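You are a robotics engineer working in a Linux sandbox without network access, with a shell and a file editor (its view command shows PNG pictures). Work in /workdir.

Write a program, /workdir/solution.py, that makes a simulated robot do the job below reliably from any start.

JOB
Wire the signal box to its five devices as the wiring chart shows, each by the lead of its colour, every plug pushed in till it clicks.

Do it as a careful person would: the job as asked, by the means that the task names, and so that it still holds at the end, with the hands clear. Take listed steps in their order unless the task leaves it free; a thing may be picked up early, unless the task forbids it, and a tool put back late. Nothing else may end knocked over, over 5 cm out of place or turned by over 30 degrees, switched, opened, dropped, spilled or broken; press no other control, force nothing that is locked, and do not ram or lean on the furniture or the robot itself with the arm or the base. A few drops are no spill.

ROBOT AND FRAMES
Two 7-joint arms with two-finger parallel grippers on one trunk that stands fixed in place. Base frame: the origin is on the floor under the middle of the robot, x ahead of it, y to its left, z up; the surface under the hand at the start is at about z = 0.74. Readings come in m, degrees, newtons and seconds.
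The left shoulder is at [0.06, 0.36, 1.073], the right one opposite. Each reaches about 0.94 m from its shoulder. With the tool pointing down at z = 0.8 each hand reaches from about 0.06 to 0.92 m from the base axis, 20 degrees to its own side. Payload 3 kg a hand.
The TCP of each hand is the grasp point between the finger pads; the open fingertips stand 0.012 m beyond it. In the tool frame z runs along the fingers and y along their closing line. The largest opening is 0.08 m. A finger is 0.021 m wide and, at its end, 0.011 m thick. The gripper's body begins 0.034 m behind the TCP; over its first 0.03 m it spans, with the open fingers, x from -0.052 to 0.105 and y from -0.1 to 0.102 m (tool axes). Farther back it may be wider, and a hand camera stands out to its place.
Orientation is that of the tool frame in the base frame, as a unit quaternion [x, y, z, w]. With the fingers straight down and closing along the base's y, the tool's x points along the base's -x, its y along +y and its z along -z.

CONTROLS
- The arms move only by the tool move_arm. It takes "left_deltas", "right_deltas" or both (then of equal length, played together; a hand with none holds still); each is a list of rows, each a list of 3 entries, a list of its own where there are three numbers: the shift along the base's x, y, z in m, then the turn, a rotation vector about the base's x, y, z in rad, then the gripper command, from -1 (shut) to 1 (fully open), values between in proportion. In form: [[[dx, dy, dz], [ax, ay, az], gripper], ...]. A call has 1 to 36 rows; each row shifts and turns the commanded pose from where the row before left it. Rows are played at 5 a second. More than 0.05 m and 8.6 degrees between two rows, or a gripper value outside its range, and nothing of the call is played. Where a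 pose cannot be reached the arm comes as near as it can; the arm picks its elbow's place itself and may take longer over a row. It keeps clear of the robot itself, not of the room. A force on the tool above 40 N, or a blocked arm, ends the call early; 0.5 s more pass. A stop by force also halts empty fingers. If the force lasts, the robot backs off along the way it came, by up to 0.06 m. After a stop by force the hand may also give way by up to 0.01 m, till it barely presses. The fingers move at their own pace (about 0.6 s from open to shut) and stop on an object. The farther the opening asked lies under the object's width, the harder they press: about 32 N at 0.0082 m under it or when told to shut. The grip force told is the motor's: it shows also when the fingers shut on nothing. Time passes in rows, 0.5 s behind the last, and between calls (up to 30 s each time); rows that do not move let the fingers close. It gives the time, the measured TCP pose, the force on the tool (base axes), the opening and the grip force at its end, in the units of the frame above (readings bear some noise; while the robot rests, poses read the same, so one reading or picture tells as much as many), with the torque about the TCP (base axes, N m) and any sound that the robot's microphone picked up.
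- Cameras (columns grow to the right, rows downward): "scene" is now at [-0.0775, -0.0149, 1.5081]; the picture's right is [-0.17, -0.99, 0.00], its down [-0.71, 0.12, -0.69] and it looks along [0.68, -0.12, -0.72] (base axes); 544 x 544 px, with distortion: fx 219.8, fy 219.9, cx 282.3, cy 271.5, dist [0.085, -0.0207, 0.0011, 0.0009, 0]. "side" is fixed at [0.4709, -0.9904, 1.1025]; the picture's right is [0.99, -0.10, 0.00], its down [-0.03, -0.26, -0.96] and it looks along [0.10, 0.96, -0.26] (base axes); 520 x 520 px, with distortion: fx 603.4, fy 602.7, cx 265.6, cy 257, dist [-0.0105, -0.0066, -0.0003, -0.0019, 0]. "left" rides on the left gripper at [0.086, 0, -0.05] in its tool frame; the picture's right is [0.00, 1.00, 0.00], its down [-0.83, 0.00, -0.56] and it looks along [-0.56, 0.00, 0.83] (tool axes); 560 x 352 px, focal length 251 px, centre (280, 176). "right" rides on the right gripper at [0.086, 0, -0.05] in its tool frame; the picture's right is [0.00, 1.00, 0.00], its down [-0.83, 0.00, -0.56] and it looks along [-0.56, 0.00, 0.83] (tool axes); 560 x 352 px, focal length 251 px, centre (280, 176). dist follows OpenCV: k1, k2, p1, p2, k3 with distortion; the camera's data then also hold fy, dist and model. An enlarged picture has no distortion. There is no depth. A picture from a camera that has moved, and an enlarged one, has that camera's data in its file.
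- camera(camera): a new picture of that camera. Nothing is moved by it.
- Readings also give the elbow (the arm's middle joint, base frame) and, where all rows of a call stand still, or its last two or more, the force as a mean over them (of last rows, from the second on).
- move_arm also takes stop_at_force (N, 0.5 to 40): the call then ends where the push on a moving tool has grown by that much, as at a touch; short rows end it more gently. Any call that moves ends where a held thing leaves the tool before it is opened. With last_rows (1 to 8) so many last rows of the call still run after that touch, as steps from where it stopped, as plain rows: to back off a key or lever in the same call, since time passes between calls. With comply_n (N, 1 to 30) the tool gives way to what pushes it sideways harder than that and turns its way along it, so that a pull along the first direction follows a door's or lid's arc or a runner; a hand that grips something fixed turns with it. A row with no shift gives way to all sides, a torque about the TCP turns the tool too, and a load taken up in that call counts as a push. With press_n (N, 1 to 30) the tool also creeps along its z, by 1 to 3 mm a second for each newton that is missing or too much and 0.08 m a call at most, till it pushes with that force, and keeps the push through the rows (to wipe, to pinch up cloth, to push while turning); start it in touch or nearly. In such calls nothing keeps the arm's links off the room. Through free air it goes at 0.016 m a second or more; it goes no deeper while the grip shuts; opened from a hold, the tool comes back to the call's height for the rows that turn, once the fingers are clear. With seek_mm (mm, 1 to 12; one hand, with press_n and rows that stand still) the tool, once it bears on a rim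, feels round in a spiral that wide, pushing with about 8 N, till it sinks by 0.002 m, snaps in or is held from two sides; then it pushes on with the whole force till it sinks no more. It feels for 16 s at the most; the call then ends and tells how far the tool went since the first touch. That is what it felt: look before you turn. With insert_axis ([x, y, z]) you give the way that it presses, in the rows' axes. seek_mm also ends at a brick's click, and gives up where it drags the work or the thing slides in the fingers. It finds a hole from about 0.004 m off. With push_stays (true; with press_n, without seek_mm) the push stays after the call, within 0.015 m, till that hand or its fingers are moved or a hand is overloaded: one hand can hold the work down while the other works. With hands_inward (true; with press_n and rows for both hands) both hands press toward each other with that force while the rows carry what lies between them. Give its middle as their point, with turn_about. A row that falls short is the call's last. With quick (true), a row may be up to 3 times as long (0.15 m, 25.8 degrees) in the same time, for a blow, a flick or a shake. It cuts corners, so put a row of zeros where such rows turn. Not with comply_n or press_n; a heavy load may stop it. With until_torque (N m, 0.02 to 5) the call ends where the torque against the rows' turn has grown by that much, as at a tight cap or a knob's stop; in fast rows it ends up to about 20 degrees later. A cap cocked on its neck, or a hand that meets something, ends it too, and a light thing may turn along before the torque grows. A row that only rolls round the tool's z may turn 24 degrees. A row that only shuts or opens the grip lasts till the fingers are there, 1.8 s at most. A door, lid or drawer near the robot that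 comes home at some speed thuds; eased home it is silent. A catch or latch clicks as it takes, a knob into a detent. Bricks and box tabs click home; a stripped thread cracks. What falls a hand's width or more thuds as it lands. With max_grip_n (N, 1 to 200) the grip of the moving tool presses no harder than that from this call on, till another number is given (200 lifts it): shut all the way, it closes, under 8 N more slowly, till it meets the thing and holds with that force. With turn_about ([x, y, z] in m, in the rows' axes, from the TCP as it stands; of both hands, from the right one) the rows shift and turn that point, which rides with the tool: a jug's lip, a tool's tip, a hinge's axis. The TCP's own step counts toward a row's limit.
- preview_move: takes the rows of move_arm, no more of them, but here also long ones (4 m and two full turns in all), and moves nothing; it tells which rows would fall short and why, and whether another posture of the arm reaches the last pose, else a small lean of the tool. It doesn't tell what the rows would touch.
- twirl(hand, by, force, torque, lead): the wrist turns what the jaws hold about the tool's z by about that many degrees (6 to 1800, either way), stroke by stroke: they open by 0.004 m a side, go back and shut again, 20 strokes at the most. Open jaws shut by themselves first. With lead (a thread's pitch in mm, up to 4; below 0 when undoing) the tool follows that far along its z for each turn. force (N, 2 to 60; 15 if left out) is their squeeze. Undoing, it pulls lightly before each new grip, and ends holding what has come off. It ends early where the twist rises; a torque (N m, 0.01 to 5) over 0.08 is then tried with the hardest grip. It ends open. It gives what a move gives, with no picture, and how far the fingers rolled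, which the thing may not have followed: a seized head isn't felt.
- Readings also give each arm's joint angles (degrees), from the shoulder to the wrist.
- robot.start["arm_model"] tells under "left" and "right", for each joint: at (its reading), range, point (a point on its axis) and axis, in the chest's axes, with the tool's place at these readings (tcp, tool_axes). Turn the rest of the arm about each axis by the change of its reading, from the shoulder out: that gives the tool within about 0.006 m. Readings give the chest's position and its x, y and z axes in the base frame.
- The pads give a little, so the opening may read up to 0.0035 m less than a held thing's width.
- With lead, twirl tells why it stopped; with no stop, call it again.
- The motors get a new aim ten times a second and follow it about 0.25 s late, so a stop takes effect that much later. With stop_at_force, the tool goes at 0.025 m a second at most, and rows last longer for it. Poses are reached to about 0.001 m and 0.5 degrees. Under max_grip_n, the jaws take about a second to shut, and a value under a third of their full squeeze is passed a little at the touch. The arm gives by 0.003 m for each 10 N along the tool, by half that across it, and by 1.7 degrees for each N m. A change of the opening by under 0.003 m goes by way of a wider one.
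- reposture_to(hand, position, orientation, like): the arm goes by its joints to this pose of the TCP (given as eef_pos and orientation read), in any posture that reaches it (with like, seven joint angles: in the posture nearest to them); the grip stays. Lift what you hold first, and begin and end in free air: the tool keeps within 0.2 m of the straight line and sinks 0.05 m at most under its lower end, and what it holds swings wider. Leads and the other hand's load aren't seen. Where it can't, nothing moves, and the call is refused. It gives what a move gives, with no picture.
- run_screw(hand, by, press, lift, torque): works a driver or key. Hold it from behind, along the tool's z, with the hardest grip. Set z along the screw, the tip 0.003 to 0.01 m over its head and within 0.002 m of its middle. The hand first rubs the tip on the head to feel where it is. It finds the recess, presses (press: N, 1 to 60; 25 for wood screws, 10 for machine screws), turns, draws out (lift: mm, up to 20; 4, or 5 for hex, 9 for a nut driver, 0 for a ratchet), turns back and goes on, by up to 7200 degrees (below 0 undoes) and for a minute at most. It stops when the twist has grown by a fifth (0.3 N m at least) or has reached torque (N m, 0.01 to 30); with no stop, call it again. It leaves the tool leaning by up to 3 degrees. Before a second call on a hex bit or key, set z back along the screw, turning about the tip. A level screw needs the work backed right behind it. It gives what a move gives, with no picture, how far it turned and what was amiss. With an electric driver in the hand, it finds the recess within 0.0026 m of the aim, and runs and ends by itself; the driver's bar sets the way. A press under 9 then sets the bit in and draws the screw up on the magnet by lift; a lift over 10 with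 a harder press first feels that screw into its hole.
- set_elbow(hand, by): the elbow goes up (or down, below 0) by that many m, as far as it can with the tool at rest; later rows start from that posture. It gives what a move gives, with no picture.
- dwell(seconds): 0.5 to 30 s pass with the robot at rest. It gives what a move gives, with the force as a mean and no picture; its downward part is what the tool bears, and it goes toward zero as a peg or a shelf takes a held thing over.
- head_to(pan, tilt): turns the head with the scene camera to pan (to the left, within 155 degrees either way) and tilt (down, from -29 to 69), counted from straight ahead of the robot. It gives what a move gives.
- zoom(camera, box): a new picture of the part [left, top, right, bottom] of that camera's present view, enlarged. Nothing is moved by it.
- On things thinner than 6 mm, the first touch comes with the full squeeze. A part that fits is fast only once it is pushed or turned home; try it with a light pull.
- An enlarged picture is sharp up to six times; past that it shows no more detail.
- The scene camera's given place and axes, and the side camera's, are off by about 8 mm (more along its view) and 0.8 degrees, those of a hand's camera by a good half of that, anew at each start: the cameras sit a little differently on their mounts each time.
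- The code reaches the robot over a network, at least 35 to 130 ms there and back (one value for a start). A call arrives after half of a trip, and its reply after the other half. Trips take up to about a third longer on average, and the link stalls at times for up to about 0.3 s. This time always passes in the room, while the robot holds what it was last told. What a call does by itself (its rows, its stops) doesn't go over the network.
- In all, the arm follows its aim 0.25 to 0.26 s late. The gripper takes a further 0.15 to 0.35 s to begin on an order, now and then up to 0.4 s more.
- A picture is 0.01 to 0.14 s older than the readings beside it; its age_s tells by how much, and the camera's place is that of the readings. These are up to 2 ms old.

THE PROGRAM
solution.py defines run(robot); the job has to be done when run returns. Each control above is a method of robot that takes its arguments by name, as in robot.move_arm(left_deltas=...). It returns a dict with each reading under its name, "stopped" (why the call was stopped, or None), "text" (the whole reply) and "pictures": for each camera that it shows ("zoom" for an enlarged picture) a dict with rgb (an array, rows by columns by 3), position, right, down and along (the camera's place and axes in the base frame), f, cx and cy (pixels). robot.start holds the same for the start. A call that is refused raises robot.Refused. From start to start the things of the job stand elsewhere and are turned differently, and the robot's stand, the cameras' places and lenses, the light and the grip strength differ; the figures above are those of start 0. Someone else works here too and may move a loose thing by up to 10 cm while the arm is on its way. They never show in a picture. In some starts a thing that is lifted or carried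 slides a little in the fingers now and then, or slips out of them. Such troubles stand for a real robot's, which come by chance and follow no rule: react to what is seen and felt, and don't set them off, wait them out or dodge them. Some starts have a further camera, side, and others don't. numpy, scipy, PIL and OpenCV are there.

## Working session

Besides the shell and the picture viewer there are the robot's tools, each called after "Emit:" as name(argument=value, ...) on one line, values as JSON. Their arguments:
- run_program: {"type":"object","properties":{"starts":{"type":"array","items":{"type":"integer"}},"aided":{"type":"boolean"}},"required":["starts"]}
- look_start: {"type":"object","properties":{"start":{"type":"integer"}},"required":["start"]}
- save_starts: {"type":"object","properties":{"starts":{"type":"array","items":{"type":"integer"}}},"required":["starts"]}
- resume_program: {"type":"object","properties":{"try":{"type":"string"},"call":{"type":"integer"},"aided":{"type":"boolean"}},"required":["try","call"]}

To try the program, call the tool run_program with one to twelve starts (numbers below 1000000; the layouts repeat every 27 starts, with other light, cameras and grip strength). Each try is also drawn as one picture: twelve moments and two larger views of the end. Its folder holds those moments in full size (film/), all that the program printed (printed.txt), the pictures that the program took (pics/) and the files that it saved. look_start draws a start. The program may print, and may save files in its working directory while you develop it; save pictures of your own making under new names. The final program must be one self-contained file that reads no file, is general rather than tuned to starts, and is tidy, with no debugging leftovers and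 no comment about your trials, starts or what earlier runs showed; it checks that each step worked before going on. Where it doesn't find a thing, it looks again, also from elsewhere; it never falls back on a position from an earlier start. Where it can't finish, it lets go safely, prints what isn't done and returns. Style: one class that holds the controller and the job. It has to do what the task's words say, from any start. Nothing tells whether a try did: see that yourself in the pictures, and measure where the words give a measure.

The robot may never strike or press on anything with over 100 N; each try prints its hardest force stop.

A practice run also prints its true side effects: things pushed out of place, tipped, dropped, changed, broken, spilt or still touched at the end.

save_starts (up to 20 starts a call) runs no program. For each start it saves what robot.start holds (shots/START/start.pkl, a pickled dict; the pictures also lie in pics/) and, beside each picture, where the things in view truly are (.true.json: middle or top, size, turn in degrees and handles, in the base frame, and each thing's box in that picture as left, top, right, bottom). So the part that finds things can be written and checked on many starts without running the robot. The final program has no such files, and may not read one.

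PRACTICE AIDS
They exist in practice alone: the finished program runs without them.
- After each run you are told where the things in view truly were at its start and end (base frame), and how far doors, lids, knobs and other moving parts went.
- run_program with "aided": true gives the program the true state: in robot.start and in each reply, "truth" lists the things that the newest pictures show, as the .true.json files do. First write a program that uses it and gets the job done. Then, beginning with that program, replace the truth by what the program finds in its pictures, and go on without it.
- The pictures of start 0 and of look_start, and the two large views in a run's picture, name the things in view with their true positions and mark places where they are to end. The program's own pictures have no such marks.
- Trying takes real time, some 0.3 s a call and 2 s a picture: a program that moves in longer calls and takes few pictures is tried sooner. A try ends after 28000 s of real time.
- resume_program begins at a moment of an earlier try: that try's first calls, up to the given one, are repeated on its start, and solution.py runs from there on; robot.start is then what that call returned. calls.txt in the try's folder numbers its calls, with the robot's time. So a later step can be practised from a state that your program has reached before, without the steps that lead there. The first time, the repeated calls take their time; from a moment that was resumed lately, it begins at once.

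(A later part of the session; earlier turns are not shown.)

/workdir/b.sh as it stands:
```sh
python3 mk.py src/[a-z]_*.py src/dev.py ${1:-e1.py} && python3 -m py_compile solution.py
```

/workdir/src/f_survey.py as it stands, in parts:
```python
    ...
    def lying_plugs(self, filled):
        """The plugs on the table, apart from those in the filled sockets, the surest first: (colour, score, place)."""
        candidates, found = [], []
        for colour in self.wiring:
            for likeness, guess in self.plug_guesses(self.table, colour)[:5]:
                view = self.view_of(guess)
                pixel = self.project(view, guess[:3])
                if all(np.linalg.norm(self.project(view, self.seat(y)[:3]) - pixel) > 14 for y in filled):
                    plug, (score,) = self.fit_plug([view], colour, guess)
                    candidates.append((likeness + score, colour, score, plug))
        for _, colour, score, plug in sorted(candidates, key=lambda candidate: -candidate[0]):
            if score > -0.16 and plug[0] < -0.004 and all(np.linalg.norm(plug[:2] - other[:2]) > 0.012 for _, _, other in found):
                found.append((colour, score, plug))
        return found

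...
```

```bash
cd /workdir && cat src/h_act.py src/i_job.py src/dev.py e1.py e2.py an.sh lg.sh
```

```text
    # ---------------------------------------------------------------- handling

    def come_down(self, hand, pose, opening, height):
        """Bring a hand to a height over a pose, the other one out of its way."""
        self.set_opening(hand, opening)
        return (self.travel({hand: self.changed(pose, z=CLEAR_Z)})
                and self.move({hand: [self.changed(pose, z=pose[2] + height)]}, step=0.03, rest=2))

    def touch_down(self, hand, pose, tips=0.0):
        """Lower the fingertips to just over the table, or what lies on it; gives their height."""
        near = self.changed(pose, z=min(self.pose(hand)[2], pose[2] + tips + 0.005))
        if not self.feel(hand, near):
            self.feel(hand, self.changed(pose, z=pose[2] + (tips or -0.002)), step=0.0012)
        here = self.pose(hand)
        height = max(here[2] - pose[2] + 0.0007, tips)
        self.move({hand: [self.changed(here, z=pose[2] + height)]}, rest=1)
        return height

    def holds_plug(self, hand):
        return HELD_WIDTH[0] < self.opening(hand) < HELD_WIDTH[1]

    def close_look(self, hand, colour, plug):
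        """A plug's place once more, from close by; None if it is no longer there."""
        view = self.picture_of(hand, plug[:3], 0.04)
        view["shades"] = self.shades(view)
        lying, (score,) = self.fit_plug([view], colour, plug)
        if score < 0.12 or np.linalg.norm(lying[:2] - plug[:2]) > 0.02:
            return None
        raised = self.raised_plug([self.view_of(plug), view], colour, [plug, lying])
        return raised if raised[2] > PLUG_Z + 0.002 else lying

    def pick_up(self, hand, colour, plug, grasp):
        """Take a plug from the table; gives how it sits in the hand, or None."""
        pose = self.grasp_pose(plug, grasp.skew)
        self.setbacks.append(pose)
        if not self.come_down(hand, pose, grasp.opening, 0.05):
            return None
        plug = self.close_look(hand, colour, plug)
        if plug is None:
            return None
        pose = self.grasp_pose(plug, grasp.skew)
        self.feel(hand, self.changed(pose, z=pose[2] + 0.035))
        if self.touch_down(hand, pose, grasp.tips) > plug[2] + 0.0015:
            return None
        self.jaws(hand, 0.0)
        if not self.holds_plug(hand):
            self.jaws(hand, grasp.opening)
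            return None
        self.setbacks.pop()
        return self.hold(self.pose(hand), plug)

    def carry(self, hand, goal):
        """Carry the held plug to above a goal. True if its lead let it get there and it is still in the hand."""
        return self.draw(hand, *self.carry_path(self.pose(hand), goal)) and self.holds_plug(hand)

    def lay_down(self, hand, spot):
        """Lay the held plug on the table, at a spot or as near to it as its lead allows."""
        if self.opening(hand) > 0.003:
            self.carry(hand, spot)
            self.feel(hand, self.changed(self.pose(hand), z=spot[2] + 0.001))
        self.jaws(hand, RELEASE_OPENING)

    def press(self, hand, rows, **options):
        """Push the held plug along the sockets' axis. True if it clicked."""
        self.play(hand, self.still(hand, rows), press_n=PUSH_FORCE, insert_axis=self.axes[:, 0].tolist(), **options)
        return any(sound in str(self.reading.get("heard")) for sound in ("snap", "click"))

    def is_fast(self, hand):
        """Try the held plug with a light pull."""
        home = self.pose(hand)[0]
        for _ in range(10):
            pull = self.force(hand)[0]
            if self.pose(hand)[0] < home - 0.001:
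                return False
            if pull > PULL_FORCE:
                return True
            self.nudge(hand, [min(0.00022 * pull, 0.0) - 0.0007, 0.0, 0.0])
        return False

    def push_home(self, hand, y, held):
        """Bring the held plug's tip to the socket at y and push it in. True if it has clicked and holds."""
        before = self.socket_pose(y, held, 0.007)
        for seek in (4, 8):
            if not self.draw(hand, before) or not self.move({hand: [before]}, rest=1):
                return False
            self.feel(hand, self.socket_pose(y, held, -0.004))
            clicks = [self.press(hand, 5, seek_mm=seek), self.press(hand, 12, comply_n=2)]
            if any(clicks) and self.is_fast(hand):
                return True
            self.move({hand: [self.pose(hand) - [0.026, 0, 0, 0, 0, 0]]}, step=0.002, comply_n=2)
            if not self.holds_plug(hand):
                return False
        return False

    def plug_in(self, hand, colour, plug, grasp, y):
        """Take a plug and put it into the socket at y; where that fails, it is left on the table."""
        held = self.pick_up(hand, colour, plug, grasp)
        if held is not None:
            start = self.pose(hand)
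            if not self.carry(hand, self.socket_pose(y, held, 0.008)):
                self.setbacks.append(start)
                self.lay_down(hand, start)
            elif self.push_home(hand, y, held):
                self.seated.add(y)
                self.doubtful.discard(y)
                self.jaws(hand, RELEASE_OPENING)
            else:
                self.lay_down(hand, self.clear_spot(self.pose(hand)[1], 0.0))
        self.withdraw(hand)

    def press_again(self, colour, y):
        """Take hold of a plug in its socket and push it home once more; one that is not there counts as open again."""
        plug = self.plug_in_socket(colour, y)
        pose = self.grasp_pose(self.seat(y) if plug is None else plug, 0) + [0, 0, SOCKET_Z - PLUG_Z, 0, 0, 0]
        hand = self.hands_for(pose)[0]
        if self.come_down(hand, pose - [0.01, 0, 0, 0, 0, 0], RELEASE_OPENING, 0.04):
            self.feel(hand, pose + [0, 0, 0.025, 0, 0, 0], pose)
            if self.pose(hand)[2] < pose[2] + 0.005:
                self.jaws(hand, 0.0)
                if self.holds_plug(hand):
                    self.press(hand, 14, comply_n=2)
                    if self.is_fast(hand):
                        self.doubtful.discard(y)
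                elif self.opening(hand) < HELD_WIDTH[0]:
                    self.seated.discard(y)
                self.jaws(hand, RELEASE_OPENING)
        self.withdraw(hand)

    def sweep(self, hand, pose, stroke):
        """Set the shut fingers down and draw them over the table; on top of something they press till they sink."""
        goal = pose + [*stroke, 0, 0, 0]
        if not self.come_down(hand, pose - [0.012, 0, 0, 0, 0, 0], 0.0, 0.04) or self.feel(hand, pose + [0, 0, 0.025, 0, 0, 0]):
            return
        if self.touch_down(hand, pose) > 0.003:
            start = [*(0.02 * stroke / np.linalg.norm(stroke)), 0, 0, 0]
            self.move({hand: [self.pose(hand) + start]}, step=0.002, press_n=TOUCH_FORCE, insert_axis=[0.0, 0.0, -1.0])
            self.touch_down(hand, self.changed(self.pose(hand), z=pose[2]))
        self.draw(hand, self.changed(goal, z=self.pose(hand)[2]))
        self.move({hand: [self.pose(hand) + [*(-0.01 * stroke[:2] / np.linalg.norm(stroke)), 0.015, 0, 0, 0]]})

    def drag(self, hand, pose, stroke):
        """Take a cable between the fingertips and move it over the table."""
        if not self.come_down(hand, pose, PINCH_OPENING, 0.05) or self.touch_down(hand, pose) > 0.012:
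            return
        self.jaws(hand, 0.0)
        here = self.pose(hand)
        self.draw(hand, here + [0, 0, 0.015, 0, 0, 0], here + [*stroke[:2], 0.015, 0, 0, 0])
        self.feel(hand, self.changed(self.pose(hand), z=here[2] + 0.002))
        self.jaws(hand, PINCH_OPENING)

    # --------------------------------------------------------------------- job

    def errands(self):
        """Each free plug with its socket, in the order in which to try them: (colour, plug, socket's y)."""
        errands = []
        for colour in self.wiring:
            plugs, sockets = [plug for name, plug in self.free if name == colour], self.open_sockets(colour)
            unseen = len(sockets) - len(plugs)
            if plugs and unseen:
                sockets = [min(sockets, key=lambda y: abs(y - plugs[0][1]))]
            for plug, y in zip(plugs, sockets):
                order = (self.attempts[y] // 4, unseen, len(plugs), -np.mean(plugs, axis=0)[0], abs(plug[1] - y))
                errands.append((order, colour, plug, y))
        return [errand[1:] for errand in sorted(errands, key=lambda errand: errand[0])]

    def try_shift(self, colour, plug):
        """Shift a plug to a better place. True if a way was found and tried."""
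        for shift in itertools.islice(filter(self.is_free, self.shifts(colour, plug)), 8):
            path = [self.changed(shift.pose, z=CLEAR_Z), shift.pose, shift.pose + [*shift.stroke, 0, 0, 0]]
            for hand in self.hands_for(shift.pose):
                if self.reaches(hand, path):
                    self.setbacks.append(shift.pose)
                    (self.drag if shift.opening else self.sweep)(hand, shift.pose, shift.stroke)
                    self.withdraw(hand)
                    return True
        return False

    def try_plug_in(self, colour, plug, y):
        """Plug in with a hand that reaches both plug and socket. True if a way was found and tried."""
        for grasp in self.grasps(colour, plug, self.attempts[y])[:4]:
            start = self.grasp_pose(plug, grasp.skew)
            goal = self.socket_pose(y, self.hold(start, plug), -0.016)
            for hand in self.hands_for(start, goal):
                if self.can_carry(hand, start, goal):
                    self.plug_in(hand, colour, plug, grasp, y)
                    return True
        return False

    def try_hand_over(self, colour, plug, y):
        """Lay a plug down halfway to its socket, half turned toward it. True if a way was found and tried."""
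        for grasp in self.grasps(colour, plug, self.attempts[y])[:4]:
            start = self.grasp_pose(plug, grasp.skew)
            spot = self.clear_spot((plug[1] + y) / 2, start[3] / 2)
            for hand in self.hands_for(start, spot):
                if self.can_carry(hand, start, spot):
                    if self.pick_up(hand, colour, plug, grasp) is not None:
                        self.lay_down(hand, spot)
                    self.withdraw(hand)
                    return True
        return False

    def next_step(self):
        """Do the most useful thing that the last survey allows. False if there is none."""
        if not self.seated and len(self.setbacks) < 15:
            # Seated plugs would bar the way to those that lie close under the sockets
            for colour, plug in sorted(self.free, key=lambda item: -item[1][0]):
                if plug[0] > -0.08 and not self.grasps(colour, plug) and self.try_shift(colour, plug):
                    return True
        for colour, plug, y in self.errands():
            tried = self.try_plug_in(colour, plug, y) or self.try_hand_over(colour, plug, y) or self.try_shift(colour, plug)
            self.attempts[y] += 1
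            if tried:
                return True
        return False

    def stir(self):
        """Move a lead whose plug cannot be seen or reached by its cable. False if there is none to move."""
        ends = ((colour, self.loose_end(colour)) for colour in self.wiring if self.open_sockets(colour))
        return any(end is not None and self.try_shift(colour, end) for colour, end in ends)

    def all_seated(self):
        return not any(map(self.open_sockets, self.wiring))

    def confirm(self):
        """Push home the seated plugs that are in doubt. True if none is left so."""
        for colour, sockets in self.wiring.items():
            for y in self.doubtful.intersection(sockets):
                self.press_again(colour, y)
        return not self.doubtful

    def wire(self):
        self.find_box()
        self.read_chart(self.map_sockets())
        idle = confirmations = 0
        for _ in range(MOST_STEPS):
            self.survey(LOOKOUTS[idle])
            if self.all_seated():
                confirmations += 1
                if self.confirm() or (confirmations >= 3 and self.all_seated()):
                    return
            elif self.next_step():
                idle = 0
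            elif idle + 1 < len(LOOKOUTS):
                idle += 1
            elif self.stir():
                idle = 0
            else:
                raise CannotFinish("no way was found to the remaining plugs")
        raise CannotFinish("too many attempts failed")

    def stand_down(self):
        """Lay down what a hand still holds and lift both hands clear."""
        for hand in SIDE:
            with contextlib.suppress(self.robot.Refused):
                if self.grip[hand] == -1.0 and self.table:
                    self.lay_down(hand, self.clear_spot(self.pose(hand)[1], 0.0))
                if self.pose(hand)[2] < CLEAR_Z - 0.01:
                    self.withdraw(hand)

    def report(self):
        """Print what is not done."""
        if not self.wiring:
            print("Not done: no lead is plugged in.")
        for colour, sockets in self.wiring.items():
            for y, place in zip(sockets, ("signal box", "device")):
                if y not in self.seated:
                    print(f"Not done: the {colour} lead is not plugged into its {place}.")
                elif y in self.doubtful:
                    print(f"Not confirmed: the {colour} plug in its {place} may not be pushed fully home.")

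    def run(self):
        try:
            self.wire()
        except (CannotFinish, self.robot.Refused) as reason:
            print(f"Stopped: {reason}")
            self.stand_down()
        self.report()


import pickle, time, traceback, inspect
def r3(v): return np.round(np.asarray(v,float)*([1000]*3+[1]*(len(v)-3)),1).tolist()
class Dev(SignalBoxWiring):
    def __init__(self, robot):
        super().__init__(robot)
        self.t0=time.time(); self.shots=[]; self.log=open('log.txt','w')
        class W:
            def __getattr__(w,k): return getattr(robot,k)
            def move_arm(w,**k):
                r=robot.move_arm(**k); t=r['stopped'] or ''
                f=max(np.linalg.norm(r[h+'_wrist_force']) for h in SIDE)
                who=[x.function for x in inspect.stack(0)[1:9] if x.function not in('move','f','play')][:3]
                quiet='it sank' in t or (who[0]=='feel' and who[1] in('touch_down','push_home') and 'limit' not in t)
                if t and not quiet: print('%6.1f'%r['clock'],'   STOP',who,round(f,1),t.split(': ',1)[-1][:70],file=self.log,flush=True)
                if r.get('heard') and not(who[0]=='press' and r['heard']=='snap'): print('%6.1f'%r['clock'],'   HEARD',who,r['heard'],file=self.log,flush=True)
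                return r
        self.robot=W()
    def L(self,*a):
        print('%6.1f'%self.reading['clock'],*a,file=self.log,flush=True)
    def state(self):
        return dict(origin=self.origin,axes=self.axes,mount=self.mount,wood=dict(self.wood),ports=self.ports,devices=self.devices,wiring=self.wiring,seated=set(self.seated),doubtful=set(self.doubtful),setbacks=list(self.setbacks),attempts=Counter(self.attempts))
    def picture(self,hand,box=None):
        v=super().picture(hand,box)
        st=inspect.stack(0)[1:7]
        who=[f.function for f in st]
        loc={}
        for f in st:
            for k in ('colour','plug','held','y'):
                if k in f.frame.f_locals and k not in loc: loc[k]=f.frame.f_locals[k]
        self.shots.append(dict({k:x for k,x in v.items() if k!='rgb'},state=self.state(),who=who,loc=loc,pose=self.pose(hand),clock=self.reading['clock'],opening=self.opening(hand),truth=self.reading.get('truth')))
        pickle.dump(self.shots,open('shots.pkl','wb'))
        return v
    def move(self,paths,*a,**k):
        ok=super().move(paths,*a,**k)
        if not ok and not ('stop_at_force' in k and self.reading['stopped']): self.L('     move not ok',inspect.stack(0)[1].function,{h:r3(self.pose(h)-p[-1]) for h,p in paths.items()},(self.reading['stopped'] or '')[:110],[J(self,h) for h in paths])
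        return ok
def J(s,h): return np.round(s.reading[h+'_joint angles']).astype(int).tolist()
def traced(name,show):
    def f(self,*a,**k):
        r=getattr(SignalBoxWiring,name)(self,*a,**k)
        self.L(name,show(self,r,*a,**k)); return r
    setattr(Dev,name,f)
traced('survey',lambda s,r,*a:'#%d seated %d doubt %d '%(len(s.shots)-2,len(s.seated),len(s.doubtful))+('' if len(s.seated)+len(s.free)==10 else 'MISSING ')+' '.join('%s(%d,%d,%d)'%(c[0],p[0]*1000,p[1]*1000,s.wrist_yaw(p[3])) for c,p in s.free))
traced('reposture',lambda s,r,h,g:(h,r3(g),J(s,h)))
traced('sweep',lambda s,r,h,p,l:(h,r3(p),r3(l)))
traced('drag',lambda s,r,h,p,l:(h,r3(p),r3(l)))
traced('touch_down',lambda s,r,h,p,t=0:(bool(r<t+0.003),'dz %.1f'%(1000*r),t))
traced('close_look',lambda s,r,h,c,p:(h,c,r3(p),r is not None and r3(r-p)))
traced('pick_up',lambda s,r,h,c,p,g:(np.round(g,3).tolist(),r is not None and r3(r[0]),round(s.opening(h),4)))
traced('carry',lambda s,r,h,g:(r,round(s.opening(h),4),s.force(h).round(1).tolist()))
traced('is_fast',lambda s,r,h:(r,r3(s.pose(h)),s.force(h).round(1).tolist()))
traced('press',lambda s,r,h,n,**k:(r,list(k)[0],r3(s.pose(h))[:3],s.force(h).round().tolist()))
traced('push_home',lambda s,r,h,y,held:(r,round(y,4),r3(s.pose(h)-s.socket_pose(y,held,-0.0125)),round(s.opening(h),4),J(s,h)[:3]))
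traced('lay_down',lambda s,r,h,p:(h,r3(p)))
traced('press_again',lambda s,r,c,y:(c,round(y,3),y in s.seated,y in s.doubtful))
traced('stir',lambda s,r:r)
def _reaches(self,h,p):
    r=SignalBoxWiring.reaches(self,h,p)
    if not r: self.L('  no reach',h,r3(p[1]),r3(p[-1]))
    return r
Dev.reaches=_reaches
def run(robot):
    d=Dev(robot)
    try: d.run()
    except Exception: traceback.print_exc()
    print('seated',len(d.seated),'clock',d.reading['clock'],'real',round(time.time()-d.t0),'face',d.origin.round(4))
def run(robot):
    d=Dev(robot)
    old=d.confirm
    def confirm():
        d.doubtful|=d.seated; d.confirm=old; return old()
    d.confirm=confirm
    try: d.run()
    except Exception: traceback.print_exc()
    print('seated',len(d.seated),'clock',d.reading['clock'],'real',round(time.time()-d.t0),'face',d.origin.round(4))
for r in "$@"; do echo "== $r: $(grep -c survey runs/$r/log.txt) surveys, $(grep -c 'sweep (\|drag (' runs/$r/log.txt) shifts, $(grep -c reposture runs/$r/log.txt) repostures"; sh lg.sh $r 400 | awk '/survey/{s=$3} /STOP|HEARD|MISSING|not ok|no reach|lay_down|Error|press_again|stir|push_home \(False|pick_up.*False|close_look.*False|is_fast \(False|carry \(False/{print s,$0}' | sed -e 's/  */ /g' | cut -c1-165; done
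# compact log view
sed -e 's/np.float64//g; s/; the commanded.*//; s/\.0\([],]\)/\1/g; s/, /,/g' runs/$1/log.txt | grep -v "is_fast (True\|carry (True\|touch_down (True" | cut -c1-${2:-170}
```

```bash
cd /workdir && python3 - <<'E'
import re
p='src/f_survey.py'
s=open(p).read()
old="""            if score > -0.16 and plug[0] < -0.004 and all(np.linalg.norm(plug[:2] - other[:2]) > 0.012 for _, _, other in found):
                found.append((colour, score, plug))
"""
new="""            # A plug under other cables scores low, but so do the devices' pale faces
            likely = plug[0] < -0.004 and score > (-0.16 if plug[0] < -0.03 else 0.15)
            if likely and all(np.linalg.norm(plug[:2] - other[:2]) > 0.012 for _, _, other in found):
                found.append((colour, score, plug))
"""
assert old in s
open(p,'w').write(s.replace(old,new))
E
sh b.sh e1.py && echo ok && mkdir -p bak/src_018 && cp src/*.py bak/src_018/
```

```text
ok
```

Emit:
run_program(starts=[4,5,7,9,10,11,12])

```text
start 4: the program ran to its end; ended at 700 s after 344 calls; force stops 1, the hardest at 40 N; side effects: none; picture: runs/018_start4/film.png
truly, at the start (base frame, m): blue lead middle [0.606, -0.088, 0.743]; blue plug middle [0.6, 0.178, 0.749], turned -6.0 degrees; blue plug middle [0.611, -0.355, 0.749], turned 1.0 degrees; green lead middle [0.463, 0.106, 0.744]; green plug middle [0.487, 0.372, 0.748], turned -6.0 degrees; green plug middle [0.433, -0.159, 0.748], turned 174.0 degrees; red lead middle [0.563, 0.096, 0.744]; red plug middle [0.581, 0.362, 0.748], turned 177.0 degrees; red plug middle [0.558, -0.17, 0.748], turned 3.0 degrees; yellow lead middle [0.679, -0.031, 0.743]; yellow plug middle [0.679, 0.235, 0.749], turned 0.0 degrees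; yellow plug middle [0.678, -0.298, 0.749], turned 180.0 degrees; white lead middle [0.534, -0.057, 0.744]; white plug middle [0.519, 0.209, 0.748], turned 3.0 degrees; white plug middle [0.545, -0.323, 0.748], turned -177.0 degrees; setting torch middle [0.52, 0.604, 0.803], turned -90.0 degrees
truly, at the end (base frame, m): blue lead middle [0.581, 0.175, 0.759]; blue plug middle [0.702, 0.33, 0.78], turned -88.0 degrees; blue plug middle [0.702, 0.024, 0.78], turned -90.0 degrees; green lead middle [0.564, 0.216, 0.76]; green plug middle [0.702, 0.245, 0.78], turned -91.0 degrees; green plug middle [0.702, 0.162, 0.78], turned -88.0 degrees; red lead middle [0.565, -0.065, 0.758]; red plug middle [0.702, -0.022, 0.78], turned -91.0 degrees; red plug middle [0.702, -0.105, 0.78], turned -90.0 degrees; yellow lead middle [0.583, -0.032, 0.758]; yellow plug middle [0.702, 0.116, 0.78], turned -89.0 degrees; yellow plug middle [0.702, -0.19, 0.78], turned -92.0 degrees; white lead middle [0.59, -0.104, 0.767]; white plug middle [0.702, 0.07, 0.78], turned -91.0 degrees; white plug middle [0.703, -0.274, 0.78], turned -92.0 degrees; short top plate middle [0.612, -0.485, 0.757], turned -88.0 degrees
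seated 10 clock 699.8 real 1112 face [0.7172 0.0689 0.7398]

start 5: the program ran to its end; ended at 908 s after 415 calls; force stops 0; side effects: none; picture: runs/018_start5/film.png
truly, at the start (base frame, m): blue lead middle [0.662, -0.092, 0.745]; blue plug middle [0.65, 0.175, 0.748], turned 1.0 degrees; blue plug middle [0.664, -0.359, 0.748], turned -180.0 degrees; green lead middle [0.453, 0.034, 0.744]; green plug middle [0.456, 0.3, 0.748], turned -1.0 degrees; green plug middle [0.445, -0.233, 0.748], turned 179.0 degrees; red lead middle [0.566, 0.028, 0.743]; red plug middle [0.578, 0.294, 0.749], turned 177.0 degrees; red plug middle [0.553, -0.238, 0.749], turned 177.0 degrees; yellow lead middle [0.659, 0.028, 0.743]; yellow plug middle [0.688, 0.293, 0.749], turned -6.0 degrees; yellow plug middle [0.63, -0.237, 0.749], turned 174.0 degrees; white lead middle [0.527, 0.062, 0.744]; white plug middle [0.533, 0.328, 0.748], turned -2.0 degrees; white plug middle [0.514, -0.204, 0.748], turned 178.0 degrees; setting torch middle [0.52, 0.604, 0.803], turned -90.0 degrees
truly, at the end (base frame, m): blue lead middle [0.588, 0.158, 0.759]; blue plug middle [0.702, 0.33, 0.78], turned -88.0 degrees; blue plug middle [0.702, 0.024, 0.78], turned -91.0 degrees; green lead middle [0.564, 0.216, 0.76]; green plug middle [0.702, 0.245, 0.78], turned -91.0 degrees; green plug middle [0.702, 0.162, 0.78], turned -87.0 degrees; red lead middle [0.573, -0.035, 0.759]; red plug middle [0.702, -0.022, 0.78], turned -91.0 degrees; red plug middle [0.702, -0.105, 0.78], turned -89.0 degrees; yellow lead middle [0.587, -0.019, 0.759]; yellow plug middle [0.702, 0.116, 0.78], turned 91.0 degrees; yellow plug middle [0.703, -0.19, 0.78], turned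 90.0 degrees; white lead middle [0.59, -0.104, 0.764]; white plug middle [0.702, 0.07, 0.78], turned -92.0 degrees; white plug middle [0.702, -0.275, 0.779], turned -94.0 degrees; setting torch middle [0.52, 0.604, 0.803], turned -90.0 degrees
seated 10 clock 907.4 real 1454 face [0.7173 0.0707 0.74  ]

start 7: the program ran to its end; ended at 756 s after 343 calls; force stops 1, the hardest at 40 N; side effects: none; picture: runs/018_start7/film.png
truly, at the start (base frame, m): blue lead middle [0.622, -0.141, 0.746]; blue plug middle [0.605, 0.125, 0.748], turned 3.0 degrees; blue plug middle [0.644, -0.407, 0.748], turned -172.0 degrees; green lead middle [0.448, -0.093, 0.744]; green plug middle [0.444, 0.173, 0.748], turned 0.0 degrees; green plug middle [0.446, -0.36, 0.748], turned -180.0 degrees; red lead middle [0.545, -0.116, 0.743]; red plug middle [0.548, 0.15, 0.749], turned 179.0 degrees; red plug middle [0.543, -0.383, 0.749], turned 180.0 degrees; yellow lead middle [0.609, -0.03, 0.744]; yellow plug middle [0.558, 0.23, 0.748], turned 5.0 degrees; yellow plug middle [0.647, -0.29, 0.748], turned 179.0 degrees; white lead middle [0.508, -0.031, 0.744]; white plug middle [0.511, 0.236, 0.748], turned -1.0 degrees; white plug middle [0.499, -0.297, 0.748], turned 179.0 degrees; setting torch middle [0.52, 0.504, 0.803], turned -90.0 degrees
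truly, at the end (base frame, m): blue lead middle [0.581, 0.076, 0.759]; blue plug middle [0.702, 0.23, 0.78], turned -90.0 degrees; blue plug middle [0.702, -0.076, 0.78], turned -90.0 degrees; green lead middle [0.564, 0.117, 0.759]; green plug middle [0.702, 0.145, 0.78], turned -90.0 degrees; green plug middle [0.702, 0.062, 0.78], turned -91.0 degrees; red lead middle [0.564, -0.173, 0.76]; red plug middle [0.702, -0.121, 0.78], turned -90.0 degrees; red plug middle [0.703, -0.205, 0.78], turned -90.0 degrees; yellow lead middle [0.583, -0.134, 0.756]; yellow plug middle [0.702, 0.016, 0.78], turned -90.0 degrees; yellow plug middle [0.703, -0.29, 0.78], turned -90.0 degrees; white lead middle [0.591, -0.203, 0.761]; white plug middle [0.702, -0.03, 0.78], turned -92.0 degrees; white plug middle [0.702, -0.375, 0.78], turned -93.0 degrees; short top plate middle [0.612, -0.585, 0.757], turned -88.0 degrees
seated 10 clock 755.4 real 1130 face [ 0.7183 -0.0307  0.7398]

start 9: the program ran to its end; ended at 702 s after 330 calls; force stops 0; side effects: none; picture: runs/018_start9/film.png
truly, at the start (base frame, m): blue lead middle [0.564, 0.007, 0.743]; blue plug middle [0.511, 0.268, 0.749], turned -169.0 degrees; blue plug middle [0.617, -0.254, 0.749], turned 11.0 degrees; green lead middle [0.433, 0.001, 0.744]; green plug middle [0.46, 0.267, 0.748], turned -6.0 degrees; green plug middle [0.379, -0.258, 0.748], turned 162.0 degrees; red lead middle [0.484, -0.166, 0.743]; red plug middle [0.496, 0.1, 0.749], turned 178.0 degrees; red plug middle [0.473, -0.432, 0.749], turned 178.0 degrees; yellow lead middle [0.587, -0.128, 0.745]; yellow plug middle [0.633, 0.135, 0.748], turned 171.0 degrees; yellow plug middle [0.55, -0.392, 0.748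], turned -9.0 degrees; white lead middle [0.403, -0.091, 0.745]; white plug middle [0.425, 0.173, 0.748], turned -3.0 degrees; white plug middle [0.42, -0.353, 0.748], turned -174.0 degrees; wiring chart middle [0.916, -0.074, 0.873], turned -89.0 degrees
truly, at the end (base frame, m): blue lead middle [0.532, 0.076, 0.758]; blue plug middle [0.652, 0.23, 0.78], turned -90.0 degrees; blue plug middle [0.652, -0.076, 0.78], turned -88.0 degrees; green lead middle [0.514, 0.116, 0.76]; green plug middle [0.652, 0.145, 0.78], turned -90.0 degrees; green plug middle [0.652, 0.062, 0.78], turned -88.0 degrees; red lead middle [0.514, -0.164, 0.759]; red plug middle [0.652, -0.122, 0.78], turned -90.0 degrees; red plug middle [0.652, -0.205, 0.781], turned -87.0 degrees; yellow lead middle [0.532, -0.132, 0.759]; yellow plug middle [0.652, 0.016, 0.78], turned -90.0 degrees; yellow plug middle [0.652, -0.29, 0.78], turned -89.0 degrees; white lead middle [0.54, -0.205, 0.767]; white plug middle [0.652, -0.03, 0.78], turned -92.0 degrees; white plug middle [0.652, -0.375, 0.78], turned -90.0 degrees; short top plate middle [0.562, -0.585, 0.757], turned -88.0 degrees
seated 10 clock 701.5 real 1099 face [ 0.6686 -0.0307  0.7402]

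start 10: the program ran to its end; ended at 880 s after 418 calls; force stops 0; side effects: none; picture: runs/018_start10/film.png
truly, at the start (base frame, m): blue lead middle [0.629, -0.095, 0.745]; blue plug middle [0.613, 0.17, 0.748], turned -3.0 degrees; blue plug middle [0.631, -0.361, 0.748], turned 175.0 degrees; green lead middle [0.496, -0.055, 0.744]; green plug middle [0.516, 0.21, 0.748], turned -10.0 degrees; green plug middle [0.486, -0.321, 0.748], turned 178.0 degrees; red lead middle [0.619, 0.004, 0.744]; red plug middle [0.641, 0.267, 0.748], turned -178.0 degrees; red plug middle [0.606, -0.258, 0.748], turned 5.0 degrees; yellow lead middle [0.691, -0.074, 0.743]; yellow plug middle [0.674, 0.192, 0.749], turned 4.0 degrees; yellow plug middle [0.709, -0.34, 0.749], turned -176.0 degrees; white lead middle [0.52, 0.044, 0.744]; white plug middle [0.485, 0.308, 0.748], turned 6.0 degrees; white plug middle [0.549, -0.221, 0.748], turned -173.0 degrees; setting torch middle [0.57, 0.554, 0.803], turned -90.0 degrees
truly, at the end (base frame, m): blue lead middle [0.634, 0.121, 0.761]; blue plug middle [0.752, 0.28, 0.78], turned -90.0 degrees; blue plug middle [0.752, -0.026, 0.78], turned -91.0 degrees; green lead middle [0.638, 0.11, 0.764]; green plug middle [0.752, 0.195, 0.78], turned -91.0 degrees; green plug middle [0.752, 0.112, 0.78], turned -87.0 degrees; red lead middle [0.651, -0.041, 0.764]; red plug middle [0.753, -0.072, 0.78], turned 90.0 degrees; red plug middle [0.753, -0.155, 0.78], turned 91.0 degrees; yellow lead middle [0.635, -0.076, 0.756]; yellow plug middle [0.752, 0.066, 0.78], turned -90.0 degrees; yellow plug middle [0.753, -0.24, 0.78], turned -90.0 degrees; white lead middle [0.655, -0.125, 0.772];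 white plug middle [0.752, 0.02, 0.78], turned -91.0 degrees; white plug middle [0.752, -0.324, 0.78], turned -93.0 degrees; setting torch middle [0.57, 0.554, 0.803], turned -90.0 degrees
seated 10 clock 879.8 real 1405 face [0.7681 0.0206 0.74  ]

start 11: the program ran to its end; ended at 755 s after 354 calls; force stops 0; side effects: none; picture: runs/018_start11/film.png
truly, at the start (base frame, m): blue lead middle [0.59, -0.133, 0.743]; blue plug middle [0.593, 0.134, 0.749], turned -6.0 degrees; blue plug middle [0.586, -0.399, 0.749], turned -1.0 degrees; green lead middle [0.448, -0.112, 0.744]; green plug middle [0.447, 0.155, 0.748], turned 0.0 degrees; green plug middle [0.444, -0.378, 0.748], turned 180.0 degrees; red lead middle [0.546, -0.171, 0.743]; red plug middle [0.551, 0.095, 0.749], turned 179.0 degrees; red plug middle [0.54, -0.438, 0.749], turned 179.0 degrees; yellow lead middle [0.682, -0.16, 0.743]; yellow plug middle [0.685, 0.107, 0.749], turned -1.0 degrees; yellow plug middle [0.679, -0.426, 0.749], turned 179.0 degrees; white lead middle [0.498, -0.126, 0.744]; white plug middle [0.504, 0.14, 0.748], turned -2.0 degrees; white plug middle [0.487, -0.393, 0.748], turned 178.0 degrees; long foot plate middle [0.518, -0.635, 0.757], turned -90.0 degrees
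truly, at the end (base frame, m): blue lead middle [0.586, 0.026, 0.757]; blue plug middle [0.702, 0.18, 0.78], turned -90.0 degrees; blue plug middle [0.702, -0.126, 0.78], turned -90.0 degrees; green lead middle [0.563, 0.068, 0.76]; green plug middle [0.702, 0.095, 0.78], turned -90.0 degrees; green plug middle [0.702, 0.013, 0.78], turned -90.0 degrees; red lead middle [0.564, -0.224, 0.76]; red plug middle [0.703, -0.172, 0.78], turned 89.0 degrees; red plug middle [0.703, -0.255, 0.78], turned 91.0 degrees; yellow lead middle [0.583, -0.183, 0.758]; yellow plug middle [0.702, -0.034, 0.78], turned -89.0 degrees; yellow plug middle [0.702, -0.34, 0.78], turned -87.0 degrees; white lead middle [0.591, -0.252, 0.761]; white plug middle [0.702, -0.08, 0.78], turned -87.0 degrees; white plug middle [0.703, -0.424, 0.78], turned -89.0 degrees; short top plate middle [0.612, -0.635, 0.757], turned -88.0 degrees
seated 10 clock 755.0 real 1204 face [ 0.7179 -0.0815  0.7401]

start 12: the program ran to its end; ended at 793 s after 385 calls; force stops 0; side effects: none; picture: runs/018_start12/film.png
truly, at the start (base frame, m): blue lead middle [0.689, -0.085, 0.743]; blue plug middle [0.737, 0.177, 0.749], turned 170.0 degrees; blue plug middle [0.641, -0.348, 0.749], turned -11.0 degrees; green lead middle [0.498, 0.002, 0.744]; green plug middle [0.483, 0.268, 0.748], turned 3.0 degrees; green plug middle [0.507, -0.265, 0.748], turned -177.0 degrees; red lead middle [0.577, 0.049, 0.744]; red plug middle [0.582, 0.316, 0.748], turned 180.0 degrees; red plug middle [0.578, -0.217, 0.748], turned 0.0 degrees; yellow lead middle [0.674, 0.048, 0.744]; yellow plug middle [0.692, 0.314, 0.748], turned -4.0 degrees; yellow plug middle [0.635, -0.215, 0.748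], turned 166.0 degrees; white lead middle [0.557, -0.041, 0.744]; white plug middle [0.542, 0.225, 0.748], turned 3.0 degrees; white plug middle [0.567, -0.307, 0.748], turned -177.0 degrees; setting torch middle [0.57, 0.554, 0.803], turned -90.0 degrees
truly, at the end (base frame, m): blue lead middle [0.632, 0.125, 0.758]; blue plug middle [0.752, 0.28, 0.78], turned -91.0 degrees; blue plug middle [0.752, -0.026, 0.78], turned -90.0 degrees; green lead middle [0.614, 0.166, 0.759]; green plug middle [0.752, 0.195, 0.78], turned -89.0 degrees; green plug middle [0.752, 0.112, 0.78], turned -90.0 degrees; red lead middle [0.614, -0.117, 0.759]; red plug middle [0.752, -0.072, 0.78], turned 91.0 degrees; red plug middle [0.752, -0.155, 0.78], turned 90.0 degrees; yellow lead middle [0.634, -0.077, 0.756]; yellow plug middle [0.752, 0.066, 0.78], turned -91.0 degrees; yellow plug middle [0.752, -0.239, 0.78], turned -92.0 degrees; white lead middle [0.666, -0.172, 0.762]; white plug middle [0.752, 0.02, 0.781], turned 91.0 degrees; white plug middle [0.753, -0.325, 0.78], turned -91.0 degrees; short top plate middle [0.662, -0.535, 0.757], turned -88.0 degrees
seated 10 clock 792.5 real 1200 face [0.768  0.02   0.7398]
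```

```bash
cd /workdir && sh an.sh 018_start4 018_start5 018_start7 018_start9 018_start10 018_start11 018_start12
```

```text
== 018_start4: 15 surveys, 3 shifts, 4 repostures
#32 360.2 pick_up ([0.8,0,0.034,0.005],False,0.0341)
#47 600.5 STOP ['feel','touch_down','pick_up'] 1.5 the force on the tool passed its limit at 40 N (the readings are from 
== 018_start5: 18 surveys, 6 shifts, 6 repostures
#14 68.5 STOP ['draw','sweep','try_shift'] 1.5 the force on the tool changed by as much as was asked
#20 194.4 move not ok push_home {'right': [7.4,-1.7,3.2,-0.2,0,0.6]} [[37,38,-15,122,29,-3,-3]]
#20 221.4 move not ok push_home {'right': [7.5,-2.2,6.5,-0.2,0,0.7]} [[38,37,-17,122,28,-1,-2]]
#20 221.4 push_home (False,(-0.2602),[-27.6,-4.1,9.9,-0.1,-0.4,-0],0.0147,[38,37,-17])
#20 229.2 STOP ['feel','lay_down','plug_in'] 3.0 the force on the tool changed by as much as was asked
#20 230.4 lay_down ('right',[-130,-259.3,15.3,0,0,25])
#38 541.5 STOP ['feel','drag','try_shift'] 1.3 the force on the tool changed by as much as was asked
== 018_start7: 15 surveys, 4 shifts, 5 repostures
#14 62.9 STOP ['feel','touch_down','sweep'] 1.8 the force on the tool passed its limit at 40 N (the readings are from 
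== 018_start9: 13 surveys, 2 shifts, 4 repostures
#39 525.6 no reach left [-255.4,73.7,15.3,92.2,0,25] [-21,-0,110,0,0,25]
#45 700.3 move not ok travel {'left': [-2.5,-0.9,-0.1,-0.1,-0,0.3],'right': [3.2,-1.3,6.1,-0,0.2,0.1]} [[88,14,-69,112,18,81,12],[89,45,-99,116,38,94,-25]]
== 018_start10: 14 surveys, 1 shifts, 5 repostures
#14 58.0 move not ok sweep {'right': [0.5,-0.8,-13.7,-0.1,0.2,0.2]} [[48,54,-34,114,31,1,29]]
#37 503.8 STOP ['draw','carry','plug_in'] 5.7 the force on the tool changed by as much as was asked
#37 503.8 carry (False,0.0031,[-0.2,0.4,5.7])
#37 506.6 carry (False,0.0031,[-0.2,0.6,-0.6])
#37 509.4 STOP ['feel','lay_down','plug_in'] 1.1 the force on the tool changed by as much as was asked
#37 510.6 lay_down ('left',[-262.8,75.2,27.8,105,0.2,25.1])
#40 540.9 pick_up ([1.76,12,0.039,0.005],False,0.0383)
#52 746.9 press_again ('yellow',(0.046),True,False)
#52 769.3 press_again ('yellow',(-0.26),True,False)
#52 791.4 press_again ('white',(-0.345),True,False)
#52 814.2 press_again ('blue',(-0.046),True,False)
#52 837.1 press_again ('blue',(0.26),True,False)
#52 860.1 press_again ('red',(-0.092),True,False)
#52 879.8 press_again ('red',(-0.175),True,False)
== 018_start11: 15 surveys, 4 shifts, 4 repostures
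#14 67.4 STOP ['draw','sweep','try_shift'] 2.7 the force on the tool changed by as much as was asked
#14 68.2 move not ok sweep {'right': [-5.3,-0.5,-8.1,0.1,-0.1,0.5]} [[50,55,-23,99,-10,5,49]]
#14 71.5 move not ok draw {'right': [6,-0.4,7.3,-0.1,0,-0.6]} [[49,45,-23,102,-10,11,46]]
#34 459.5 move not ok travel {'left': [-0.2,-0.1,-0.2,-0,0.3,-0.1],'right': [-5.1,1.8,3.2,0.3,0.1,-0.1]} [[68,25,-51,95,24,87,12],[42,8,-42,111,5,81,-3]]
== 018_start12: 17 surveys, 6 shifts, 6 repostures
#42 534.3 no reach left [-129.2,-305.4,15.3,-124.5,0,25] [-20.9,-345.2,110,0,0,25]
#42 534.3 no reach left [-129.2,-305.4,15.3,-124.5,0,25] [-220,-326.9,110,-62.2,0,25]
```

View /workdir/runs/018_start12/film.png

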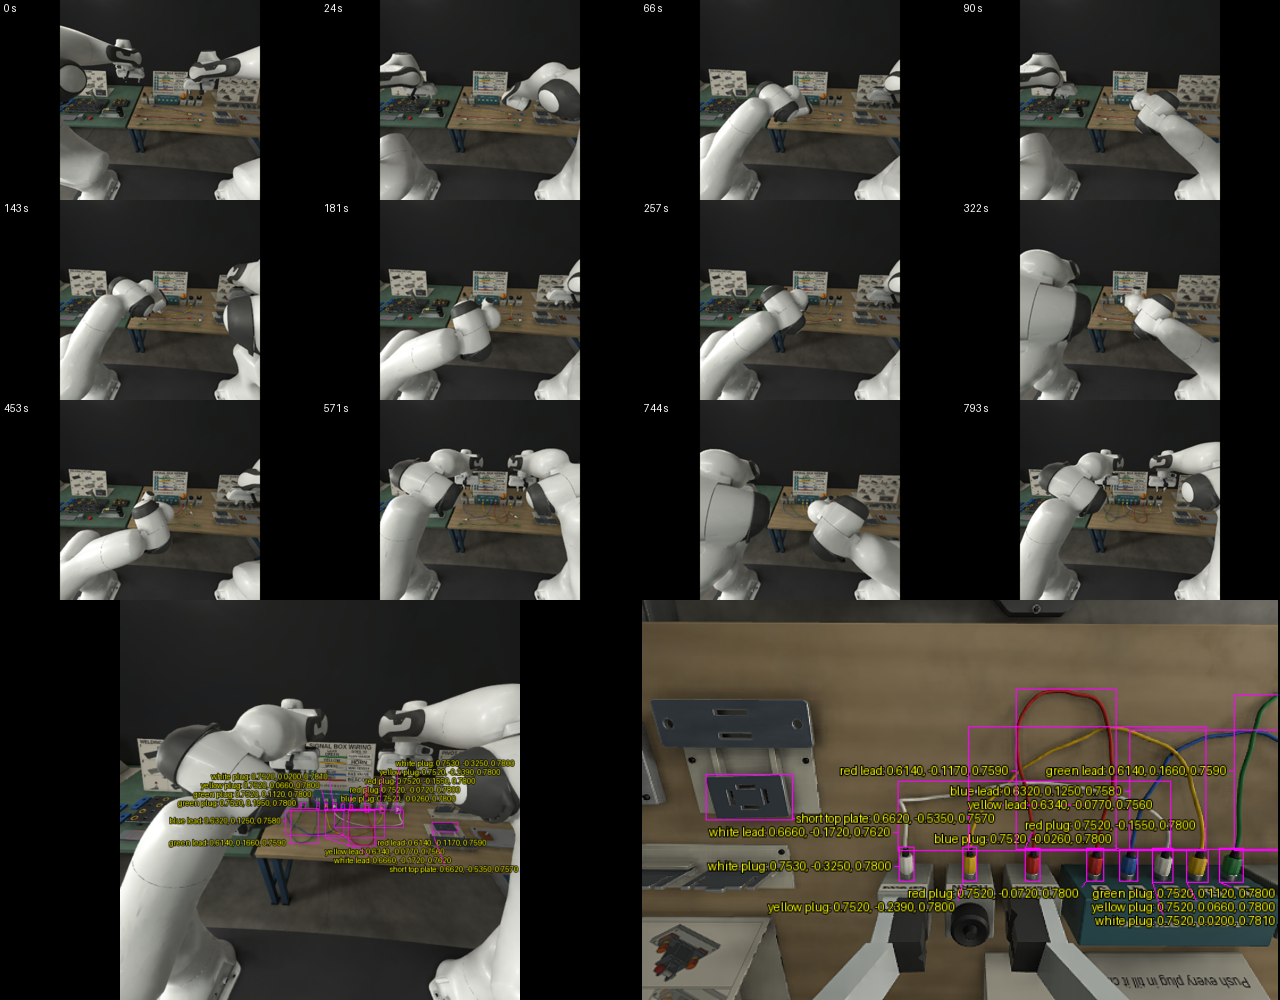

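```bash
cd /workdir && sh lg.sh 018_start4 220 | awk '$1>575 && $1<660'; echo; sh lg.sh 018_start7 220 | awk '$1>50 && $1<80'; echo; sh lg.sh 018_start10 220 | awk '$1>470 && $1<620'; echo;  sh lg.sh 018_start5 220 | awk '$1>140 && $1<300'
```

```text
 576.8 push_home (True,(0.0),[0.3,1.1,0.6,0,0.9,-2],0.015,[42,45,-18])
 584.3 survey #47 seated 8 doubt 0 g(-285,-223,-90) g(-232,296,84)
 595.1 close_look ('left','green',[-232,296.5,8.5,84.8,0],[0.5,-0.5,0,0,0])
 600.5    STOP ['feel','touch_down','pick_up'] 1.5 the force on the tool passed its limit at 40 N (the readings are from 
 602.6 pick_up ([0,0,0.034,0],[-30.8,-0,22.5],0.0151)
 622.9 press (True,'seek_mm',[-25.2,176.1,48.3],[0,1,-2])
 625.8 press (False,'comply_n',[-25,176.1,48.4],[-21,1,1])
 630.4 push_home (True,(0.1754),[-0.2,0.9,0.9,0.1,0.6,-1.3],0.0151,[29,40,-14])
 638.9 survey #50 seated 9 doubt 0 g(-285,-224,-96)
 648.7 close_look ('left','green',[-285.7,-224.1,8.5,263.3,0],[-1.3,1.4,0,0.7,0])
 657.0 pick_up ([0.15,0,0.027,0],[-29.5,0,22.5],0.0152)

  62.9    STOP ['feel','touch_down','sweep'] 1.8 the force on the tool passed its limit at 40 N (the readings are from 
  68.3 sweep ('right',[-52,-190,14.9,0,0,20],[-73.6,0,0])
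  75.5 survey #16 seated 0 doubt 0 g(-271,-323,-90) g(-273,198,90) y(-113,-259,-81) y(-160,254,96) w(-219,-262,-91) w(-207,261,90) b(-83,-364,-61) b(-112,146,90) r(-174,-346,-90) r(-170,175,90)

 473.0 push_home (True,(-0.3451),[-0.4,-0.2,0.6,0.2,0.1,-1.2],0.0152,[2,43,0])
 484.2 reposture ('right',[-140,-270,310,0,0,-18],[60,31,-62,95,26,90,-7])
 484.2 survey #37 seated 7 doubt 0 g(-281,-335,-93) g(-249,184,88) w(-267,83,104)
 495.3 close_look ('left','white',[-267.2,83.3,8.5,104.3,0],[0.9,-3.4,0,0.8,0])
 502.8 pick_up ([0.8,0,0.034,0.005],[-27.1,-0,33.9],0.0126)
 503.8    STOP ['draw','carry','plug_in'] 5.7 the force on the tool changed by as much as was asked
 503.8 carry (False,0.0031,[-0.2,0.4,5.7])
 506.6 carry (False,0.0031,[-0.2,0.6,-0.6])
 509.4    STOP ['feel','lay_down','plug_in'] 1.1 the force on the tool changed by as much as was asked
 510.6 lay_down ('left',[-262.8,75.2,27.8,105,0.2,25.1])
 520.3 survey #40 seated 7 doubt 7 g(-281,-333,-96) g(-271,181,96) w(-272,71,112)
 532.2 close_look ('left','white',[-272.4,71.4,8.5,112.5,0],[2.3,-2.3,0,0,0])
 540.9 pick_up ([1.76,12,0.039,0.005],False,0.0383)
 551.1 survey #43 seated 7 doubt 7 g(-282,-329,-101) g(-265,181,86) w(-299,66,121)
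 562.0 close_look ('left','white',[-299.6,66.1,8.5,121.5,0],[1.6,-3.1,0,1.5,0])
 569.7 pick_up ([1.8,0,0.034,0.005],[-29.5,-0,26.2],0.0151)
 590.1 press (True,'seek_mm',[-26.1,-0.8,52],[-1,-0,1])
 593.1 press (False,'comply_n',[-25.9,-0.8,52.1],[-19,2,0])
 596.5 push_home (True,(0.0),[-0.7,-0.6,0.6,0.3,0.8,-1.4],0.015,[74,81,-64])
 604.2 survey #46 seated 8 doubt 7 g(-256,-301,-127) g(-265,178,88)
 614.1 close_look ('left','green',[-265.5,178.2,8.5,88.5,0],[-0.1,-2.5,0,-0.7,0])

 151.1 close_look ('right','yellow',[-105.3,-299.7,8.5,258,0],[-0.4,-0.7,0,0.7,0])
 158.8 pick_up ([2.161,35,0.053,0.005],[-28,0,27.5],0.0146)
 188.1 press (False,'seek_mm',[-38,-260.5,54.1],[-8,2,2])
 191.2 press (False,'comply_n',[-36.3,-260.8,51.2],[-18,0,-2])
 194.4      move not ok push_home {'right': [7.4,-1.7,3.2,-0.2,0,0.6]}  [[37,38,-15,122,29,-3,-3]]
 215.0 press (False,'seek_mm',[-36.2,-261.7,59.4],[-8,3,-0])
 218.1 press (False,'comply_n',[-33.6,-262.1,56.5],[-18,1,-3])
 221.4      move not ok push_home {'right': [7.5,-2.2,6.5,-0.2,0,0.7]}  [[38,37,-17,122,28,-1,-2]]
 221.4 push_home (False,(-0.2602),[-27.6,-4.1,9.9,-0.1,-0.4,-0],0.0147,[38,37,-17])
 229.2    STOP ['feel','lay_down','plug_in'] 3.0 the force on the tool changed by as much as was asked
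 230.4 lay_down ('right',[-130,-259.3,15.3,0,0,25])
 238.9 survey #23 seated 0 doubt 0 g(-271,-296,-92) g(-261,224,90) y(-114,-265,-5) y(-98,199,91) w(-203,-269,-93) w(-184,253,88) b(-93,-427,-96) b(-117,91,82) r(-168,-301,-87) r(-143,218,89)
 250.1 close_look ('left','blue',[-117.4,91.3,8.5,82.5,0],[0.5,-2.1,0,0,0])
 258.1 pick_up ([0.8,0,0.034,0.005],[-28.2,0,27.2],0.0151)
 278.6 press (True,'seek_mm',[-24.1,259.6,54],[-1,0,1])
 281.6 press (False,'comply_n',[-23.6,259.6,54.5],[-19,1,2])
 286.6 push_home (True,(0.2599),[0.6,0.2,3.3,-0.3,-0.4,-3.6],0.0149,[10,36,-4])
 295.1 survey #26 seated 1 doubt 0 g(-271,-297,-92) g(-261,224,90) y(-135,-97,75) y(-97,202,75) w(-203,-269,-92) w(-185,252,89) b(-98,-196,-77) r(-168,-301,-88) r(-143,219,90)
```

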